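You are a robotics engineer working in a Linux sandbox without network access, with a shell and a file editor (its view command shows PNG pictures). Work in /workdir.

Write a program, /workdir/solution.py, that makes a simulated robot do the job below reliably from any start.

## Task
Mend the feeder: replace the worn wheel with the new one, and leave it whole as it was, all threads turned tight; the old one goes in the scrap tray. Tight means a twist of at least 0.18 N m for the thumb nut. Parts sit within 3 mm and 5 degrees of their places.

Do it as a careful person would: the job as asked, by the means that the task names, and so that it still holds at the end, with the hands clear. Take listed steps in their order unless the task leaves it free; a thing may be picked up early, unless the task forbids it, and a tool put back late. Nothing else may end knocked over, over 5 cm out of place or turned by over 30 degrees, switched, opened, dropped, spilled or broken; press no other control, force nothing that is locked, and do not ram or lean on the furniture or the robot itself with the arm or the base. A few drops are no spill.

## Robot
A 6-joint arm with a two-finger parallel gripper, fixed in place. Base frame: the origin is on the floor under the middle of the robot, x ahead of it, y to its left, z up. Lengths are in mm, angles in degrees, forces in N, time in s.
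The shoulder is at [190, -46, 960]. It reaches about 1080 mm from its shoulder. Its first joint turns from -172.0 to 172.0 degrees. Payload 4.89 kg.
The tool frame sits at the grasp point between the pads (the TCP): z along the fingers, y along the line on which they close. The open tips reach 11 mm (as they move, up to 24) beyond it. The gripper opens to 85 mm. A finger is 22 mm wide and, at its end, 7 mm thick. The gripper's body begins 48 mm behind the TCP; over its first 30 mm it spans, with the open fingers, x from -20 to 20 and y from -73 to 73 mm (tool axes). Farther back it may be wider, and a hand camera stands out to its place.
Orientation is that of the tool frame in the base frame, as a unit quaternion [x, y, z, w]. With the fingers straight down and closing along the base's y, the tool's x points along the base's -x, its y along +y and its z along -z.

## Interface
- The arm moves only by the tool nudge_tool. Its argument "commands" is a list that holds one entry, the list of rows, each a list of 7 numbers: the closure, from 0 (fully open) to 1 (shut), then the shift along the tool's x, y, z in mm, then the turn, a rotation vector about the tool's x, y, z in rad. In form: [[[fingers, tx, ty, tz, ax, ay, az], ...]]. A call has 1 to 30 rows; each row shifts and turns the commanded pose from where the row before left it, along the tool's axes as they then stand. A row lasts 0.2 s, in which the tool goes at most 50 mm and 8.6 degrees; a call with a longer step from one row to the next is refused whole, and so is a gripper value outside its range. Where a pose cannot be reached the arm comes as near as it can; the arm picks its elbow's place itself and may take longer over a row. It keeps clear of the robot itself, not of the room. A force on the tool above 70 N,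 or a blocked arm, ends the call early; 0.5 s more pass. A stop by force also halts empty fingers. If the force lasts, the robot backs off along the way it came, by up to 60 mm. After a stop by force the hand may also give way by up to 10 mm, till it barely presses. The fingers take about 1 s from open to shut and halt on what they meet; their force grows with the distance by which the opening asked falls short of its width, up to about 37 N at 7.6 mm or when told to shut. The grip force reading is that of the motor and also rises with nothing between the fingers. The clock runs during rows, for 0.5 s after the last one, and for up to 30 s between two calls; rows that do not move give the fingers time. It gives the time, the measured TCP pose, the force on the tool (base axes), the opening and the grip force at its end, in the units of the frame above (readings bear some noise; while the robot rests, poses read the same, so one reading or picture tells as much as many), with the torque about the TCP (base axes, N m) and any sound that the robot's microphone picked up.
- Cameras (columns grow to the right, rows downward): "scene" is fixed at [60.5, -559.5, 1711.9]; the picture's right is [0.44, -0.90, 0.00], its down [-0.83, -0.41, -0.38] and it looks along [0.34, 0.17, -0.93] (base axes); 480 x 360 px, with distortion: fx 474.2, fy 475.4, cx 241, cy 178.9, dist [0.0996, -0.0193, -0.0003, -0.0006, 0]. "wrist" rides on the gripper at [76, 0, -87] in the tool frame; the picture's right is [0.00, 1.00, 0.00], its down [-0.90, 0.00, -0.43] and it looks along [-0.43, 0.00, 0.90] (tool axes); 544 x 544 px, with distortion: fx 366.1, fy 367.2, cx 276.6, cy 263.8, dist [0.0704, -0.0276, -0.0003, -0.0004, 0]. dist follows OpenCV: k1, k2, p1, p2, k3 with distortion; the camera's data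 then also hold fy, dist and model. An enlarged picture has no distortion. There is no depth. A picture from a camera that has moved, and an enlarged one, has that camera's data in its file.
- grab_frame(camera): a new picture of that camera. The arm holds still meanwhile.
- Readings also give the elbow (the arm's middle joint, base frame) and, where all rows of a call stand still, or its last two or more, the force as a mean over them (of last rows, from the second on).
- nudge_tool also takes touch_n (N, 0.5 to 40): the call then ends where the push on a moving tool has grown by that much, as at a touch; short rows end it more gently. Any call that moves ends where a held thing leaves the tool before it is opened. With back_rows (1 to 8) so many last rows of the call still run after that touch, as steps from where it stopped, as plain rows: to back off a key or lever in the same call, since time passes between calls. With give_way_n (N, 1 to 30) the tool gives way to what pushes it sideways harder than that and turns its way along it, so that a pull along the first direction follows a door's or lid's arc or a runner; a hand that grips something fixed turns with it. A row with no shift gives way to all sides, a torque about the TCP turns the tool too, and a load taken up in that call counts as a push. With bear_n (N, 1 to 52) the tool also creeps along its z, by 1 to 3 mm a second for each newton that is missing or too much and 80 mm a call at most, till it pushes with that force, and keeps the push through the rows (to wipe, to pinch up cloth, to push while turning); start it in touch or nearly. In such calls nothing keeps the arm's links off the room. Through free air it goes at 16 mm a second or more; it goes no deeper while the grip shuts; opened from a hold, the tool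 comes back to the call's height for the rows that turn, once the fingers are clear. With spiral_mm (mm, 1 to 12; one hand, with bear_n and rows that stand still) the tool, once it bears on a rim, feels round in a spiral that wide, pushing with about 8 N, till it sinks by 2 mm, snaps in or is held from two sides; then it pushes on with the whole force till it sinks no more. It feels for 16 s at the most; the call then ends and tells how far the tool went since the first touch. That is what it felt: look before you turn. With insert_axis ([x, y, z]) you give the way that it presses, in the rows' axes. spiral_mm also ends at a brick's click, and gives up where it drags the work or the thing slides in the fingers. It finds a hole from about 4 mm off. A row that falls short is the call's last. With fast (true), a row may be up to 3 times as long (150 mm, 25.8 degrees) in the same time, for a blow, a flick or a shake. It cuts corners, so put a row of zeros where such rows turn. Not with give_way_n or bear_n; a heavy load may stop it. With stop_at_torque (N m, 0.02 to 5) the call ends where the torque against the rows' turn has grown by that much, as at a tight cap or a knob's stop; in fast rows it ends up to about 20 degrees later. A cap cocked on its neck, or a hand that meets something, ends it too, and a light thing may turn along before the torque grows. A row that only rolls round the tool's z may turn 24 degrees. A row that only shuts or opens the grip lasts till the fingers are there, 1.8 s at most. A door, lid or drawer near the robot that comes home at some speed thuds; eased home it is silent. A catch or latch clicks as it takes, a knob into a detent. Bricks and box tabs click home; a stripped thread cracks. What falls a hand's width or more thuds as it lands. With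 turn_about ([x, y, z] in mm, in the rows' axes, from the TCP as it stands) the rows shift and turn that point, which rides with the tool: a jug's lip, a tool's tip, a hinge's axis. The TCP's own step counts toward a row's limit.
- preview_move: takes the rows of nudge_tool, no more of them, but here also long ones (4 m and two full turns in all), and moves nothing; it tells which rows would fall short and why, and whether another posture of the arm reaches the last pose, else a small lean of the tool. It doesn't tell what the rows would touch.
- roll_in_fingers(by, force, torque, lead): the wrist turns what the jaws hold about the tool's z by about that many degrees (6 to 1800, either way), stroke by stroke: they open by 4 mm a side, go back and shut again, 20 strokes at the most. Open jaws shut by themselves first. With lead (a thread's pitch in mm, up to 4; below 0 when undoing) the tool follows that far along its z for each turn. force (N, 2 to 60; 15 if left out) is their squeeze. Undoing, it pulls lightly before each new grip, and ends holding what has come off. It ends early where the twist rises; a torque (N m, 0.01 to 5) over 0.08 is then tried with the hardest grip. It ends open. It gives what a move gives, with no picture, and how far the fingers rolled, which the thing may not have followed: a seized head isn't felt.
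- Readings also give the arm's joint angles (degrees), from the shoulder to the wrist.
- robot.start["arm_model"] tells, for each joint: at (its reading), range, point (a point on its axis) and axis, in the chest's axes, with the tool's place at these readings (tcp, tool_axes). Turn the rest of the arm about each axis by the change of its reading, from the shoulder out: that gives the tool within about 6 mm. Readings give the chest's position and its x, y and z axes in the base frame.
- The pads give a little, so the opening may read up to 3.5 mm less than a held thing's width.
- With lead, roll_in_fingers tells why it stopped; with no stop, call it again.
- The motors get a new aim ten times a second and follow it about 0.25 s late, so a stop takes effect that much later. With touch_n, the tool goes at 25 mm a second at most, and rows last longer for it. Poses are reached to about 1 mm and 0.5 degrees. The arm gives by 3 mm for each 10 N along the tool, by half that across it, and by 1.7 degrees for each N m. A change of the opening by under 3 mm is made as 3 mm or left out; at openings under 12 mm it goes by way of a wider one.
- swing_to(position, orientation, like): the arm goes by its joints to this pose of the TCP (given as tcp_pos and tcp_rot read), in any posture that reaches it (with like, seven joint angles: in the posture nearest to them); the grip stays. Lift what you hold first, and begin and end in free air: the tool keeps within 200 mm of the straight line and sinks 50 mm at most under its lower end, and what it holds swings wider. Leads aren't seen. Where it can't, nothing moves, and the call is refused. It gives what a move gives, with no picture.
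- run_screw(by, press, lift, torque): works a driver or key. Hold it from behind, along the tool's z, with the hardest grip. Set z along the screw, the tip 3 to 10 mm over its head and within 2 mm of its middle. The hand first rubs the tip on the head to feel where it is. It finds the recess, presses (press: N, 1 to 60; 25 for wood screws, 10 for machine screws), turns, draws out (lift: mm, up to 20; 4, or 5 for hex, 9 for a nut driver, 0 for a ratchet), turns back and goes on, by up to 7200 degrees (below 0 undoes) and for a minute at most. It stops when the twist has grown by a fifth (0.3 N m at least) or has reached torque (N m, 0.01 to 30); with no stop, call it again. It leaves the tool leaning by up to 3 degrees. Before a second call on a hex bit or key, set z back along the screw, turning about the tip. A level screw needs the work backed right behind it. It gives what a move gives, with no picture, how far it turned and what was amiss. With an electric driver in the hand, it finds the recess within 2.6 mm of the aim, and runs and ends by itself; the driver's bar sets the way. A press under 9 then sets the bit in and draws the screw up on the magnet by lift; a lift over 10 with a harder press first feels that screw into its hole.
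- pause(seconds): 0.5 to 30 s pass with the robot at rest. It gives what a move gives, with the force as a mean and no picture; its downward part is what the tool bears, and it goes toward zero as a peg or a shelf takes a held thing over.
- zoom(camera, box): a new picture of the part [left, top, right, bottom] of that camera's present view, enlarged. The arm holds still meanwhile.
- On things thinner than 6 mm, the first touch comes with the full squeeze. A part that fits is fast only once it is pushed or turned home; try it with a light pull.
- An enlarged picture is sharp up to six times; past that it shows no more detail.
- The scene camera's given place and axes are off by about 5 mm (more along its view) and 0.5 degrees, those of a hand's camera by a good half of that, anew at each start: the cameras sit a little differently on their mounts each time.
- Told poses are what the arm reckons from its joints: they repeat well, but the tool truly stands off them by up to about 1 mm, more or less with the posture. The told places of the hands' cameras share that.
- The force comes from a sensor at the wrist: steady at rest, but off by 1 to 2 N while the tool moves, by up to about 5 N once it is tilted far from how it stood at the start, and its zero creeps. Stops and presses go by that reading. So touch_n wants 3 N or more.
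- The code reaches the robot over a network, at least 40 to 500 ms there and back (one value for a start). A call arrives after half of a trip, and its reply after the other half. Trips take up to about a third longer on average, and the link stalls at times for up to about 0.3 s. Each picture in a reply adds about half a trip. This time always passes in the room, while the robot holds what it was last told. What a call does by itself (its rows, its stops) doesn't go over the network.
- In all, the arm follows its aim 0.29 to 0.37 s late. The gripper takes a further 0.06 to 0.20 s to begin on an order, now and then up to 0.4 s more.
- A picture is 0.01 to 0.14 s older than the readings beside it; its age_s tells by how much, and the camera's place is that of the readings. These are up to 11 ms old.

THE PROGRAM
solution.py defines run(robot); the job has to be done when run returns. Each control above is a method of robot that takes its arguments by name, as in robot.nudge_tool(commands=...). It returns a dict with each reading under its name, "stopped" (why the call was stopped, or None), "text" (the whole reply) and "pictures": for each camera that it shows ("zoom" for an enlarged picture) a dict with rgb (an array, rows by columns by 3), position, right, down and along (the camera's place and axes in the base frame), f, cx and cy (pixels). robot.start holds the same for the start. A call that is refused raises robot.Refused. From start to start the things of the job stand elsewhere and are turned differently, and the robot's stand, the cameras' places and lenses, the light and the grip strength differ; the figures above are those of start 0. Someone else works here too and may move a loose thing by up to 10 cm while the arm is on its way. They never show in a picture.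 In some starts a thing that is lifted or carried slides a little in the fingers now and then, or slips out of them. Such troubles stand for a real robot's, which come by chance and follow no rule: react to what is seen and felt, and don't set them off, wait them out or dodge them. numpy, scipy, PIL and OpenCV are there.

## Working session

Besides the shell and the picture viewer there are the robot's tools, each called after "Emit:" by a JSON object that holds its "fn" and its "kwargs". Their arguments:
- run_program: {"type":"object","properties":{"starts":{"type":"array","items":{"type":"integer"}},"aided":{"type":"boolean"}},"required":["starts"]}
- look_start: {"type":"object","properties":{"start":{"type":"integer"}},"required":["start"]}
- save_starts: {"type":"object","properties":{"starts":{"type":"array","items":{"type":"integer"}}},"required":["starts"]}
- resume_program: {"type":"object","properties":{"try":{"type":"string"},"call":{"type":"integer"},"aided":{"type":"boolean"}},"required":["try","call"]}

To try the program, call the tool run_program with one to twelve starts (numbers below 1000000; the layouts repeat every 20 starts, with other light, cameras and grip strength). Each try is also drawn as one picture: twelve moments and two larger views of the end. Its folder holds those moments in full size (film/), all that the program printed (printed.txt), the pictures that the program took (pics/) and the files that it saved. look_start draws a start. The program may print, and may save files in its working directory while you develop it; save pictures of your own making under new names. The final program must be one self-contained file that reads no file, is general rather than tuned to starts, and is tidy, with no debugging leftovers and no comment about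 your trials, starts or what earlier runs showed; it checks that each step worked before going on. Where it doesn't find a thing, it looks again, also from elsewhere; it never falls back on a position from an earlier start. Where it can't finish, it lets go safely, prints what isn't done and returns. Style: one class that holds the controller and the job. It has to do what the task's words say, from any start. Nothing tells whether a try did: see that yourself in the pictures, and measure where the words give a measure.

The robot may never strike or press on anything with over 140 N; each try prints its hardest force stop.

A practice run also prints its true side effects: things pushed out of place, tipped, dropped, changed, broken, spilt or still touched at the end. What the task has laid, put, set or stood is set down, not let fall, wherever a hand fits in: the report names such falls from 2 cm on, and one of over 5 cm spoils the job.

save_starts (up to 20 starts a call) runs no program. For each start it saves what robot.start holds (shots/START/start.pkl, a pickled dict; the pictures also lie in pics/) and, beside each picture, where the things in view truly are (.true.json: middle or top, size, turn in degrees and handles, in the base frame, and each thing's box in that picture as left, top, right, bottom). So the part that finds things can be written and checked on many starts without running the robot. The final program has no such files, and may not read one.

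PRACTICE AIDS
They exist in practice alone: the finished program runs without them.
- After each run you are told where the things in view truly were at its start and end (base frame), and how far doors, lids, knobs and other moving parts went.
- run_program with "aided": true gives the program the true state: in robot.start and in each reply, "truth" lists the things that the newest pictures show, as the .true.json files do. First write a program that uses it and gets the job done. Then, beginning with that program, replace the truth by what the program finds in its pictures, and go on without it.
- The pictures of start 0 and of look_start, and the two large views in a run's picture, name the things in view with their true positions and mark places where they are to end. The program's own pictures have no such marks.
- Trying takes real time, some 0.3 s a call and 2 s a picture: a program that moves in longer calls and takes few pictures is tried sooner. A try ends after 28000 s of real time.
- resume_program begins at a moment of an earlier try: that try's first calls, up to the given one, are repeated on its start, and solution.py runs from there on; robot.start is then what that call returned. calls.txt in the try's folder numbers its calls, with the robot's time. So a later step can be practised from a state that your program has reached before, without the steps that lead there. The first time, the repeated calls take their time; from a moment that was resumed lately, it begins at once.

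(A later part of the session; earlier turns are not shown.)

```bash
        if near is None or near.lying != found.lying:
            self.failed_stances.append(stance)
            raise InterruptedError(f"the {part.name} is not where it was seen")
        if part is COVER:
            self.move(self.hand_place(), stance.yaw + (near.yaw - stance.yaw + 90.0) % 180.0 - 90.0)
        try:
            self.reach_down(stance.place + near.centre - found.centre)
            self.squeeze(part)
        except InterruptedError:
            self.failed_stances.append(stance)
            raise
        self.note_hold(part, near.centre, 180.0 * (round((found.yaw - stance.yaw) / 180.0) % 2))

    def stand_up(self, part, found):
        """Takes a ring that lies on its side and sets it down leaning so far that it settles on its face."""
        self.grasp(part, found)
        lean = np.radians(abs(RIGHTING_LEAN))
        self.held = Record(name=part.name, length=part.height, width=part.width, height=part.width / 2.0,
                           stand=(part.width * np.cos(lean) + part.height * np.sin(lean)) / 2.0)
        self.hold.lean += RIGHTING_LEAN
        self.move_to_height(self.hand_place()[2] + 22.0, step=8.0)
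        self.park()

    def pick_up(self, part):
        found = self.find(part)
        if found.lying:
            self.stand_up(part, found)
            found = self.find(part)
        if found.lying:
            raise InterruptedError(f"the {part.name} still lies on its side")
        self.grasp(part, found)
        self.move_to_height(self.hand_place()[2] + 22.0, step=8.0)
        self.check_hold()

    def yaw_at_seat(self, part):
        """The hand's yaw for a part in the feeder: the cover is taken across its width, and the fingers
        fit beside the wheel only along the feeder."""
        return self.unwound(self.stud(0), self.feeder.facing - (90.0 if part is COVER else 0.0))

    def set_fitted(self, part, fitted):
        self.fitted = [other for other in self.fitted if other is not part] + [part] * fitted
        self.map.heights = None

    def take_off(self, part):
        """Takes a part off its stud or off the shaft."""
        top = self.stud(part.side, part.seat + part.height)
        if part in NUTS:
            self.unscrew(part)
        else:
            self.open_to(part.width + part.play)
            self.travel(top + (part.grip + 32.0) * UP, self.yaw_at_seat(part))
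            self.reach_down(top + part.grip * UP)
            self.squeeze(part)
            self.note_hold(part, top)
        self.set_fitted(part, False)
        if not self.move_to_height(self.bench + STUD_TOP + part.height + part.grip + 8.0, step=4.0, touch_n=45.0):
            self.move_to_height(top[2] + part.grip, step=2.0, touch_n=20.0)
            self.open_to(part.width + part.play)
            self.set_fitted(part, True)
            raise InterruptedError(f"the {part.name} sticks")
        self.check_hold()
        self.chart(self.look())

    def fetch(self, part):
        """Gets a part into the hand, from wherever it is."""
        if self.held and self.held is not part:
            self.park()
        if not self.held:
            (self.take_off if part in self.fitted else self.pick_up)(part)

    def stance_over(self, spot):
        """The best pose for standing the held part on a spot, or None."""
        yaw, part = self.hand_angles()[0], self.held
        if part is COVER:
            yaws = self.yaw_at_seat(part) + np.array([-30.0, 0.0, 30.0, 60.0, 90.0])
        else:
            yaws = self.bearing(spot) + np.arange(-90.0, 91.0, 30.0) * (1.0 if self.hold.lean < -30.0 else 1.5)
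        top = spot + getattr(part, "stand", part.height) * UP
        stances = self.stances(top, self.hold.offset, self.hold.lean, yaws, part.width + 11.0)
        return min(stances, key=lambda stance: stance.crowding + 0.01 * abs(stance.yaw - yaw), default=None)

    def set_down(self, stance):
        """Lowers the held part until it stands, and lets go."""
        part = self.held
        if self.hand_place()[2] > stance.place[2] + 30.0:
            self.move_to_height(stance.place[2] + 24.0, step=12.0)
        touched = not self.move_to_height(stance.place[2] - 12.0, step=1.8, touch_n=4.0)
        if not touched or self.hand_place()[2] > stance.place[2] + 7.0:
            self.failed_stances.append(stance)
            self.move_to_height(stance.place[2] + 30.0, step=8.0)
            raise InterruptedError(f"the {part.name} did not come to stand where it should")
        self.last_seen[part.name] = Record(centre=self.hand_place() + self.hand_turn() @ self.hold.offset,
                                           yaw=stance.yaw + self.hold.flip)
        self.open_to(part.width + 11.0)
        self.move_to_height(self.hand_place()[2] + 25.0, step=8.0)

    def park(self):
        """Stands the held part on a free spot of the bench."""
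        part = self.held
        for _ in range(4):
            choices = ((spot, self.stance_over(spot)) for spot in self.free_spots(part)[:500])
            spot, stance = next((choice for choice in choices if choice[1] and choice[1].crowding < 5.0), (None, None))
            if stance is None:
                break
            self.travel(stance.place + 24.0 * UP, stance.yaw, stance.lean)
            plan = self.plan_view(self.look(), spot, part.length / 2.0 + 4.0, 1.0)
            if not (self.colour_mask(plan.rgb, "red") & plan.seen).sum() > 150:
                self.set_down(stance)
                self.overlook(spot, CLOSE_HEIGHT)
                return
            self.overlook(spot, CLOSE_HEIGHT)
        raise InterruptedError(f"no free spot was found for the {part.name}")

    def put_on(self, part):
        """Slips the held part onto its stud or the shaft as far as it goes, and lets go."""
        axis, yaw = self.stud(part.side), self.yaw_at_seat(part)
        if part is COVER and self.posture(self.feeder.centre, self.unwound(axis, yaw - self.hold.flip)) is not None:
            yaw = self.unwound(axis, yaw - self.hold.flip)
        entry = self.bench + (SHAFT_TOP if part.seat < COVER.seat else STUD_TOP)
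        home = self.bench + part.seat + (THREAD_LENGTH if part in NUTS else 0.0)
        for count in range(4):
            if abs(self.hold.lean) > 6.0 or abs(self.hold.offset[0]) > 4.0 or abs(self.hold.offset[2] - part.grip - 2.0) > 3.5:
                self.park()
                raise InterruptedError(f"the {part.name} needed a better grip")
            place = np.r_[axis[:2], entry + 6.0 + part.height] - self.attitude(yaw, self.hold.lean) @ self.hold.offset
            (self.move if count else self.travel)(place, yaw, self.hold.lean)
            if (self.check_hold() or 0.0) < 0.6:
                break
        underside = self.hold.offset - part.height * self.attitude(0.0, self.hold.lean)[2]

        def gap():
            return (self.hand_place() + self.hand_turn() @ underside)[2] - home

        self.centre_on(axis, underside)
        for _ in range(4):
            self.move_to_height(self.hand_place()[2] - gap() - 2.5, step=1.5, touch_n=5.0)
            if gap() < 1.5:
                break
            self.send([np.zeros(6)] * 5, bear_n=8.0, spiral_mm=3.0)
        else:
            self.move_to_height(place[2], step=4.0)
            self.park()
            raise InterruptedError(f"the {part.name} did not go on")
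        self.last_seen[part.name] = Record(centre=axis, yaw=yaw + self.hold.flip)
        self.open_to(part.width + part.play)
        self.set_fitted(part, True)

    # ------------------------------------------------------------------ the thumb nuts

    def wind_up(self, nut, way):
        """Brings the open fingers around a nut, with the wrist wound back for a full stroke: way is 1
        to tighten and -1 to undo."""
        rise = np.clip(self.turns_undone[nut.name] * THREAD_PITCH, 0.0, THREAD_LENGTH)
        place = self.stud(nut.side, nut.seat + nut.height + rise + nut.grip)
        yaw = self.posture(place, self.feeder.facing)[0] + way * STROKE_ROWS * ROLL_PER_ROW / 2.0
        self.open_to(nut.width + nut.play)
        if np.linalg.norm(place - self.hand_place()) > 8.0:
            self.travel(place + 20.0 * UP, self.hand_angles()[0])
        self.move(np.r_[place[:2], self.hand_place()[2]], lean=0.0)
        back = self.hand_angles()[0] - yaw
        rows = int(abs(back) / ROLL_PER_ROW) + 1
        self.roll(back / rows, rows)
        self.reach_down(place)

    def unscrew(self, nut):
        """Turns a nut until a light pull lifts it off its thread, and keeps hold of it."""
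        for _ in range(12):
            self.wind_up(nut, -1)
            self.squeeze(nut)
            self.roll(-ROLL_PER_ROW, STROKE_ROWS)
            self.turns_undone[nut.name] += STROKE_ROWS * ROLL_PER_ROW / 360.0
            if self.turns_undone[nut.name] * THREAD_PITCH > THREAD_LENGTH - 0.5:
                top = self.stud(nut.side, nut.seat + nut.height + THREAD_LENGTH)
                lifted = self.hand_place()[2] + 8.0
                if self.move_to_height(lifted, step=0.7, touch_n=7.0):
                    self.turns_undone[nut.name] = THREAD_LENGTH / THREAD_PITCH
                    self.note_hold(nut, top + 8.0 * UP)
                    return
        raise InterruptedError(f"the {nut.name} did not come off")

    def twist(self):
        """The torque that the tool bears about the upright, as a mean of a few readings."""
        readings = []
        for _ in range(3):
            self.rest(1)
            readings.append(self.now["moment"][2])
        return np.mean(readings)

    def tighten(self, nut):
        """Runs a nut down in a light grip, which slips before the thread is strained, then draws it
        up by small steps in a firm one until the twist is well over what counts as tight."""
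        for _ in range(14):
            self.wind_up(nut, 1)
            idle = self.twist()
            self.squeeze(nut, firmly=False)
            self.move_to_height(self.hand_place()[2] - 1.0)
            start = self.hand_angles()[0]
            ran_on = self.roll(ROLL_PER_ROW, STROKE_ROWS, stop_at_torque=0.1)
            self.turns_undone[nut.name] -= (start - self.hand_angles()[0]) / 360.0
            if ran_on:
                continue
            self.squeeze(nut)
            twist = 0.0
            for _ in range(16):
                twist = max(twist, self.twist() - idle)
                if twist > TIGHT + 0.1:
                    break
                self.roll(0.35 if twist > 0.08 else 1.0)
            self.open_to(nut.width + nut.play)
            if twist > TIGHT + 0.04:
                return twist
        raise InterruptedError(f"the {nut.name} did not come tight")

E
python3 - <<'E'
p='/workdir/src/60_job.py'; s=open(p).read()
s=s.replace("CARRY_HEIGHT","CLEAR_HEIGHT")
old=s[s.index("    def draw_back"):s.index("    def survey")]
new='''    def draw_back(self):
        """Unless the hand carries a part, opens it and lifts it out of whatever it was at."""
        try:
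            if not self.held:
                self.open_to(max(self.now["opening"] + 5.0, 28.0))
                self.move_to_height(max(self.hand_place()[2], self.bench + CLEAR_HEIGHT), step=12.0)
        except InterruptedError as trouble:
            print(f"While drawing back: {trouble}.")

'''
s=s.replace(old,new)
s=s.replace('''            view = self.overlook(point, height)
            self.tray_in(view)
            for place in self.sightings(view, NEW_WHEEL)[:1]:
                self.last_seen[NEW_WHEEL.name] = Record(centre=place, yaw=0.0)
''','''            self.tray_in(self.overlook(point, height))
''')
old=s[s.index("    def fell_back"):s.index("    def mend")]
new='''    def look_for_fall_back(self, part):
        """A part that left the fingers over the feeder may have dropped onto its seat."""
        if not self.held and part not in self.fitted and part.name in self.last_seen:
            if np.linalg.norm((self.last_seen[part.name].centre - self.stud(part.side))[:2]) < 25.0:
                self.set_fitted(part, self.on_its_seat(part, THREAD_LENGTH if part in NUTS else 0.0))

    def put_aside(self, part):
        self.look_for_fall_back(part)
        if not self.held and part not in self.fitted:
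            found = self.find(part)
            if not found.lying and not self.over_box(found.centre, BASE_PLATE, part.length / 2.0):
                self.overlook(found.centre, CLOSE_HEIGHT)
                return
        self.fetch(part)
        self.park()

    def scrap(self, part):
        self.look_for_fall_back(part)
        for _ in range(4):
            if not self.held:
                self.find_tray()
                if part not in self.fitted and self.in_tray(self.find(part).centre):
                    return
            self.fetch(part)
            spot = np.r_[self.last_seen[TRAY.name].centre[:2], self.bench + TRAY.floor]
            self.map.ground[np.linalg.norm(self.map.points - spot, axis=2) < 38.0] = FREE
            self.map.heights = None
            stance = self.stance_over(spot)
            if stance is None:
                raise RuntimeError("the scrap tray is out of reach")
            self.travel(stance.place + 32.0 * UP, stance.yaw, stance.lean)
            plan = self.plan_view(self.look(), spot, 32.0, 1.0)
            if self.colour_mask(plan.rgb, "red")[plan.seen].mean() > 0.8:
                self.set_down(stance)
            else:
                self.find_tray()
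        raise InterruptedError(f"the {part.name} did not get into the tray")

    def refit(self, part):
        self.look_for_fall_back(part)
        if part not in self.fitted:
            self.fetch(part)
            self.put_on(part)
        if part in NUTS:
            print(f"The {part.name} is drawn up with {self.tighten(part):.2f} N m.")
        self.move_to_height(self.bench + CLEAR_HEIGHT, step=10.0)
        if not self.on_its_seat(part):
            self.set_fitted(part, part in NUTS)
            raise InterruptedError(f"the {part.name} does not sit on its seat")

'''
s=s.replace(old,new)
open(p,'w').write(s)
p='/workdir/dev_tail.py'; s=open(p).read()
s=s.replace("""(p.name,near,r and (r.centre-near,round(r.rise,2),round(r.share,2))))""","""(p.name,near,r and (r.centre-near,'LYING' if r.lying else 'up',round(np.degrees(np.arccos(min(1,r.turn[2,2]))),1))))
    wrap('on_its_seat',lambda r,p,*a: (p.name,r))
    wrap('best_stance',lambda r,p,*a: (p.name,r.place,round(r.yaw),r.lean,round(r.crowding,1)))
    wrap('sightings_on_feeder',lambda r,p: (p.name,r))""")
s=s.replace("""' '.join(str(x) for x in a)+""","""' '.join(str(x) for x in a).replace('array','').replace('np.float64','').replace('(','').replace(')','')+""")
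open(p,'w').write(s)
E
./build.sh d_full.py
cat > t12.py <<'E'
from off import *
import time
# offline regression on saved zooms
def T(run,n,part,near=None):
    j=job(run); v=view(j,f'{run}/v{n:03d}.pkl'); j.look_closely=lambda *a: v; t=time.time()
    if 'check_hold' in v.tag:
        r=j.check_hold(); print(n,'hold',part.name,r and round(r,2),j.hold.offset,round(j.hold.lean,2),round(time.time()-t,1))
    else:
        c=j.meet(v,np.array([272,272.]),(j.bench+near+part.height)*S.UP)
        r=j.inspect(part,c,14); print(n,part.name,r and (r.centre,r.lying,round(r.yaw,1),round(np.degrees(np.arccos(min(1,r.turn[2,2]))),1)),round(time.time()-t,1))
r='runs/014_start1'
for n,p in ((118,S.NUT),(191,S.NUT),(216,S.COVER),(240,S.BUSH),(263,S.WORN_WHEEL),(307,S.NEW_WHEEL),(348,S.BUSH),(382,S.COVER)): T(r,n,p)
for n,p,l in ((405,S.NUTS[1],0),(405,S.BUSH,0),(283,S.WORN_WHEEL,4),(296,S.NEW_WHEEL,0),(334,S.BUSH,0),(334,S.NUT,0),(370,S.COVER,0),(375,S.COVER,0),(397,S.COVER,91),(325,S.NEW_WHEEL,61),(361,S.BUSH,77),(413,S.NUT,0),(445,S.NUT,0)): T(r,n,p,l)
r='runs/014_start15'
for n,p,l in ((306,S.BUSH,0),(306,S.NUT,0),(301,S.BUSH,61),(314,S.BUSH,0),(350,S.BUSH,0)): T(r,n,p,l)
E
python3 t12.py
```

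```text
118 hold left thumb nut 0.42 [ 0.16  0.02 12.3 ] -0.24 0.1
191 hold left thumb nut 0.19 [ 0.19  0.03 12.43] 0.15 0.1
216 hold cover 0.55 [-0.62 -0.14 16.4 ] -0.02 0.3
240 hold spacer bush 0.55 [-0.59  0.04 14.16] -0.22 0.1
263 hold worn wheel 0.16 [-0.19  0.03 14.01] -0.22 0.1
307 hold new wheel 0.49 [ 0.07  0.05 14.17] -0.0 0.1
348 hold spacer bush 0.28 [ 0.71  0.05 13.34] -0.2 0.1
382 hold cover 0.51 [-0.42 -0.1  16.62] -0.08 0.2
405 right thumb nut (array([617.87, 252.37, 765.66]), False, np.float64(0.1), np.float64(6.7)) 0.3
405 spacer bush (array([623.91, 249.42, 748.8 ]), True, np.float64(144.6), np.float64(0.0)) 0.7
283 worn wheel (array([496.79, 220.61, 760.33]), False, np.float64(0.0), np.float64(0.3)) 0.2
296 new wheel (array([632.21, 298.9 , 756.19]), False, np.float64(0.0), np.float64(0.1)) 0.3
334 spacer bush (array([539.18, 454.81, 753.3 ]), False, np.float64(0.0), np.float64(0.2)) 0.1
334 left thumb nut (array([538.64, 459.25, 752.8 ]), True, np.float64(173.1), np.float64(0.0)) 0.6
370 cover (array([389.51, 345.19, 747.53]), False, np.float64(179.6), np.float64(0.4)) 1.0
375 cover (array([389.39, 344.46, 747.45]), False, np.float64(179.5), np.float64(0.2)) 0.7
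397 cover None 0.8
325 new wheel (array([579.59, 354.55, 817.18]), False, np.float64(0.0), np.float64(0.1)) 0.1
361 spacer bush (array([580.03, 354.86, 830.19]), False, np.float64(0.0), np.float64(0.1)) 0.2
413 left thumb nut (array([506.01, 351.9 , 752.8 ]), True, np.float64(0.7), np.float64(0.0)) 0.6
445 left thumb nut None 0.5
306 spacer bush (array([ 627.58, -479.86,  749.2 ]), True, np.float64(52.5), np.float64(0.0)) 0.6
306 left thumb nut (array([ 628.86, -479.12,  753.2 ]), True, np.float64(135.8), np.float64(0.0)) 0.4
301 spacer bush None 1.1
314 spacer bush None 0.9
350 spacer bush None 0.7
```

```bash
cd /workdir; ls; wc -l src/*.py; cat build.sh; cat src/00_head.py src/10_motion.py
```

```text
build.sh
col.py
d_full.py
d_survey.py
dev_tail.py
lib.py
m.png
mont.py
off.py
pics
runs
shots
solution.py
src
start0
t1.py
t10.py
t11.py
t12.py
t2.py
t3.py
t4.py
t5.py
t6.py
t7.py
t8.py
t9.py
tab.py
   87 src/00_head.py
  163 src/10_motion.py
  258 src/20_vision.py
  148 src/30_feeder.py
  297 src/40_bench.py
  283 src/50_handling.py
  113 src/60_job.py
 1349 total
#!/bin/bash
# build.sh TAIL : development build;  build.sh : final build
cd /workdir
if [ -z "$1" ]; then cat src/*.py > solution.py; else cat src/*.py dev_tail.py "$1" > solution.py; fi
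python3 -c "import ast;ast.parse(open('solution.py').read())"
"""Replace the worn drive wheel of the filament feeder and put the feeder together again.

Lengths are in mm, angles in degrees, forces in N and torques in N m. Places are in the robot's
base frame unless a comment says otherwise.
"""
from types import SimpleNamespace as Record

import cv2
import numpy as np
from scipy import ndimage
from scipy.optimize import least_squares
from scipy.spatial.transform import Rotation

UP = np.array([0.0, 0.0, 1.0])

# The feeder. Heights count from the bench top, whose own height is measured by touch.
USUAL_BENCH_HEIGHT = 740.0
STUD_OFFSET = 42.0
STUD_TOP = 111.0
SHAFT_TOP = 102.0
THREAD_PITCH = 1.0
THREAD_LENGTH = 6.3
TIGHT = 0.18

# The feeder without its parts, as boxes: the span along it, the span from front to back, the height.
BASE_PLATE = ((-61.0, 61.0), (-41.0, 41.0), 4.0)
DECK = ((-56.0, 56.0), (-27.0, 39.0), 61.0)
FEEDER_BOXES = [BASE_PLATE, DECK, ((-83.0, 83.0), (-13.0, 13.0), 9.0), ((-71.0, 71.0), (9.0, 19.0), 73.0),
                ((-56.0, 56.0), (12.0, 39.0), 78.0), ((-5.0, 5.0), (-5.0, 5.0), SHAFT_TOP),
                ((-48.0, -36.0), (-6.0, 6.0), STUD_TOP), ((36.0, 48.0), (-6.0, 6.0), STUD_TOP)]

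# The parts. width: what the fingers take; face, bore: the widths of the top face and of its hole;
# rounding: how ill-defined that face's outer edge is; side, seat: the stud (-1, 1) or shaft (0) that
# the part sits on, and the height of its underside there; grip: how far over its top the TCP stands;
# play: by how much the fingers open beyond its width in the feeder.
NUTS = [Record(name=name, colour="grey", length=26.0, width=26.0, height=15.0, face=24.4, bore=6.7, rounding=0.15,
               side=side, seat=99.0, grip=12.0, play=10.0)
        for name, side in (("left thumb nut", -1), ("right thumb nut", 1))]
NUT = NUTS[0]
COVER = Record(name="cover", colour="blue", length=112.0, width=40.0, height=8.0, face=None, bore=9.6, stud_bore=7.7,
               rounding=0.3, side=0, seat=91.0, grip=16.0, play=12.0)
BUSH = Record(name="spacer bush", colour="grey", length=18.0, width=18.0, height=13.0, face=18.0, bore=8.7,
              rounding=0.0, side=0, seat=77.0, grip=14.0, play=10.0)
WORN_WHEEL, NEW_WHEEL = (Record(name=name, colour=colour, length=24.0, width=24.0, height=16.0, face=24.0, bore=8.7,
                                rounding=0.0, side=0, seat=61.0, grip=14.5, play=6.0)
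                         for name, colour in (("worn wheel", "brown"), ("new wheel", "brass")))
TRAY = Record(name="scrap tray", length=110.0, width=90.0, height=25.0, floor=4.0)

# The hand.
FULL_OPENING = 85.0
TIP_REACH = 24.0
WRIST_RANGE = 165.0
ROLL_PER_ROW = 23.95
STROKE_ROWS = 13
SURVEY_HEIGHT = 340.0
CLEAR_HEIGHT = 165.0
CLOSE_HEIGHT = 190.0
RIGHTING_LEAN = -54.0

# The map of the bench around the feeder.
MAP_REACH = 480.0
MAP_CELL = 2.0
TALLEST = 280.0
UNKNOWN, FREE, LOW = range(3)


class FeederRepair:
    """The controller of the arm and the job. A step that may be tried again raises
    InterruptedError; one that cannot be finished raises RuntimeError."""

    def __init__(self, robot):
        self.robot = robot
        self.now = robot.start
        self.aim = self.hand_turn()
        self.closure = 0.0
        self.mount_error = np.zeros(6)
        self.bench = USUAL_BENCH_HEIGHT
        self.bench_tints = None
        self.feeder = None
        self.map = None
        self.held = None
        self.hold = None
        self.fitted = [*NUTS, COVER, BUSH, WORN_WHEEL]
        self.turns_undone = {nut.name: 0.0 for nut in NUTS}
        self.last_seen = {}
        self.failed_stances = []

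    # ------------------------------------------------------------------ the arm's geometry

    @staticmethod
    def heading(yaw):
        return np.array([np.cos(np.radians(yaw)), np.sin(np.radians(yaw)), 0.0])

    @staticmethod
    def spin(yaw):
        return Rotation.from_euler("z", yaw, degrees=True).as_matrix()

    @classmethod
    def attitude(cls, yaw, lean=0.0):
        """The tool's axes with the fingers down and the camera looking along yaw. A lean swings
        the finger tips away from the camera's side."""
        tipped = Rotation.from_euler("y", 180.0 - lean, degrees=True).as_matrix()
        return cls.spin(yaw) @ tipped

    def hand_place(self):
        return np.array(self.now["tcp_pos"], float)

    def hand_turn(self):
        return Rotation.from_quat(self.now["tcp_rot"]).as_matrix()

    def hand_angles(self):
        """The commanded yaw, counted on through full turns as the wrist is wound, and lean."""
        joints = self.now["joint angles"]
        wound = joints[0] - joints[6]
        yaw = np.degrees(np.arctan2(-self.aim[0, 1], self.aim[1, 1]))
        lean = np.degrees(np.arctan2(self.aim[:, 2] @ self.heading(yaw), -self.aim[2, 2]))
        return wound + (yaw - wound + 180.0) % 360.0 - 180.0, lean

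    def bearing(self, place):
        """The direction of a place from the arm's first joint."""
        pivot = self.robot.start["arm_model"]["point"][0]
        return np.degrees(np.arctan2(place[1] - pivot[1], place[0] - pivot[0]))

    def forward(self, joints):
        """The joints' points and axes, and the tool's place and axes, at these joint angles."""
        model = self.robot.start["arm_model"]
        turn = np.array(self.robot.start["chest axes"], float).T
        shift = np.array(self.robot.start["chest position"], float)
        changes = np.radians(joints - np.array(model["at"]))
        steps = Rotation.from_rotvec(np.array(model["axis"]) * changes[:, None]).as_matrix()
        points, axes = [], []
        for point, axis, step in zip(np.array(model["point"]), np.array(model["axis"]), steps):
            points.append(shift + turn @ point)
            axes.append(turn @ axis)
            turn = turn @ step
            shift = points[-1] - turn @ point
        return np.array(points), np.array(axes), shift + turn @ model["tcp"], turn @ np.array(model["tool_axes"]).T

    def posture(self, place, yaw, lean=0.0):
        """The joint angles for a tool pose, or None where the arm does not reach it with ease."""
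        wanted = self.attitude(yaw, lean)
        base = self.bearing(place) - 12.0
        joints = np.array([base, 25.0, 0.0, 85.0, 110.0, 90.0, base - yaw])
        for _ in range(25):
            points, axes, tcp, turn = self.forward(joints)
            miss = np.r_[place - tcp, 300.0 * Rotation.from_matrix(wanted @ turn.T).as_rotvec()]
            if np.linalg.norm(miss) < 1.0:
                limits = np.array(self.robot.start["arm_model"]["range"])
                inside = np.all((joints >= limits[:, 0]) & (joints <= limits[:, 1]))
                easy = 22.0 < joints[3] < 145.0 and 20.0 < joints[5] < 160.0 and abs(joints[6]) < WRIST_RANGE
                return joints if inside and easy else None
            slopes = np.c_[np.cross(axes, tcp - points), 300.0 * axes].T
            change = np.degrees(slopes.T @ np.linalg.solve(slopes @ slopes.T + 100.0 * np.eye(6), miss))
            joints = joints + change * min(1.0, 25.0 / np.abs(change).max())
        return None

    def unwound(self, place, yaw):
        """The same yaw, by full turns as near as can be to the middle of the wrist's range."""
        middle = self.bearing(place) - 12.0
        return middle + (yaw - middle + 180.0) % 360.0 - 180.0

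    # ------------------------------------------------------------------ moving

    def send(self, rows, **options):
        """Runs rows and keeps track of the commanded axes. Tells whether all rows ran."""
        rows = [[self.closure] + [float(value) for value in row] for row in rows]
        self.now = self.robot.nudge_tool(commands=[rows], **options)
        stopped = self.now["stopped"]
        if stopped or "bear_n" in options:
            self.aim = self.hand_turn()
        else:
            for row in rows:
                self.aim = self.aim @ Rotation.from_rotvec(row[4:]).as_matrix()
            drift = Rotation.from_matrix(self.aim.T @ self.hand_turn()).as_rotvec()
            self.aim = self.aim @ Rotation.from_rotvec(0.25 * drift).as_matrix()
        if self.held and (self.now["opening"] < self.held.width - 6.0 or "left the tool" in str(stopped)):
            part, self.held = self.held, None
            self.last_seen[part.name] = Record(centre=self.hand_place(), yaw=self.hand_angles()[0] + self.hold.flip)
            raise InterruptedError(f"the {part.name} slipped out of the fingers")
        if stopped and not options:
            raise InterruptedError(f"the arm was stopped: {stopped}")
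        return not stopped

    def follow(self, poses, **options):
        """Goes through poses, one row each. Tells whether it got to the last."""
        place, turn, rows = self.hand_place(), self.aim, []
        for next_place, next_turn in poses:
            shift = np.round(turn.T @ (next_place - place), 1)
            twist = np.round(Rotation.from_matrix(turn.T @ next_turn).as_rotvec(), 3)
            place, turn = place + turn @ shift, turn @ Rotation.from_rotvec(twist).as_matrix()
            rows.append(np.r_[shift, twist])
        return all(self.send(rows[first:first + 30], **options) for first in range(0, len(rows), 30))

    def move(self, place, yaw=None, lean=None, step=35.0, **options):
        """Goes straight to a pose, by rows of at most step mm."""
        start, angles = self.hand_place(), np.array(self.hand_angles())
        change = np.array([0.0 if yaw is None else yaw - angles[0], 0.0 if lean is None else lean - angles[1]])
        count = int(np.ceil(max(np.linalg.norm(place - start) / step, np.linalg.norm(change) / 7.5, 1.0)))
        shares = np.arange(1, count + 1) / count
        return self.follow([(start + s * (place - start), self.attitude(*(angles + s * change))) for s in shares],
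                           **options)

    def move_to_height(self, height, step=25.0, **options):
        return self.move(np.r_[self.hand_place()[:2], height], step=step, **options)

    def travel(self, place, yaw, lean=0.0):
        """Goes to a pose, over whatever stands in the way. A part is carried as low as the way allows,
        so that it does not fall far if it slips."""
        start, end = np.r_[self.hand_place(), self.hand_angles()], np.r_[place, yaw, lean]
        span = max(np.linalg.norm((end - start)[:2]), 2.0 * np.linalg.norm((end - start)[3:]))
        path = np.linspace(start, end, int(span / 6.0) + 2)
        along = np.linspace(0.0, span, len(path))
        lowest = np.array([pose[2] + 8.0 - self.headroom(pose[:3], *pose[3:], margin=9.0, floor=14.0) for pose in path])
        lowest = np.minimum(lowest, self.bench + SURVEY_HEIGHT)
        if not self.held:
            lowest = np.maximum(lowest, np.maximum(path[:, 2], self.bench + CLEAR_HEIGHT))
        lowest[[0, -1]] = np.maximum(lowest, path[:, 2])[[0, -1]]
        path[:, 2] = np.max(lowest - 2.0 * np.abs(along[:, None] - along), 1)
        step = 16.0 if self.held else 40.0
        if path[0, 2] > start[2] + 2.0:
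            self.move_to_height(path[0, 2], step=0.7 * step)
        legs = np.diff(path, axis=0)
        rows = np.cumsum(np.r_[0.0, np.maximum(np.linalg.norm(legs[:, :3], axis=1) / step,
                                               np.linalg.norm(legs[:, 3:], axis=1) / 7.0)])
        stops = np.linspace(0.0, rows[-1], int(rows[-1]) + 2)[1:]
        poses = np.transpose([np.interp(stops, rows, column) for column in path.T])
        self.follow([(pose[:3], self.attitude(*pose[3:])) for pose in poses])
        if path[-1, 2] > end[2] + 1.0:
            self.move(place, yaw, lean, step=0.7 * step)

    def centre_on(self, target, offset=np.zeros(3)):
        """Trims the pose until a point that rides with the tool stands over the target."""
        for _ in range(4):
            miss = (target - self.hand_place() - self.hand_turn() @ offset) * [1.0, 1.0, 0.0]
            if np.linalg.norm(miss) < 0.3:
                return
            self.move(self.hand_place() + miss)

    def open_to(self, width):
        self.held = None
        self.closure = float(np.clip(1.0 - width / FULL_OPENING, 0.0, 1.0))
        self.send([np.zeros(6)])

    def roll(self, degrees, rows=1, **options):
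        """Turns the tool about its own axis, clockwise from above, by so much in each row."""
        return self.send([[0.0, 0.0, 0.0, 0.0, 0.0, round(np.radians(degrees), 3)]] * rows, **options)

    def rest(self, rows):
        self.send([np.zeros(6)] * rows)
```

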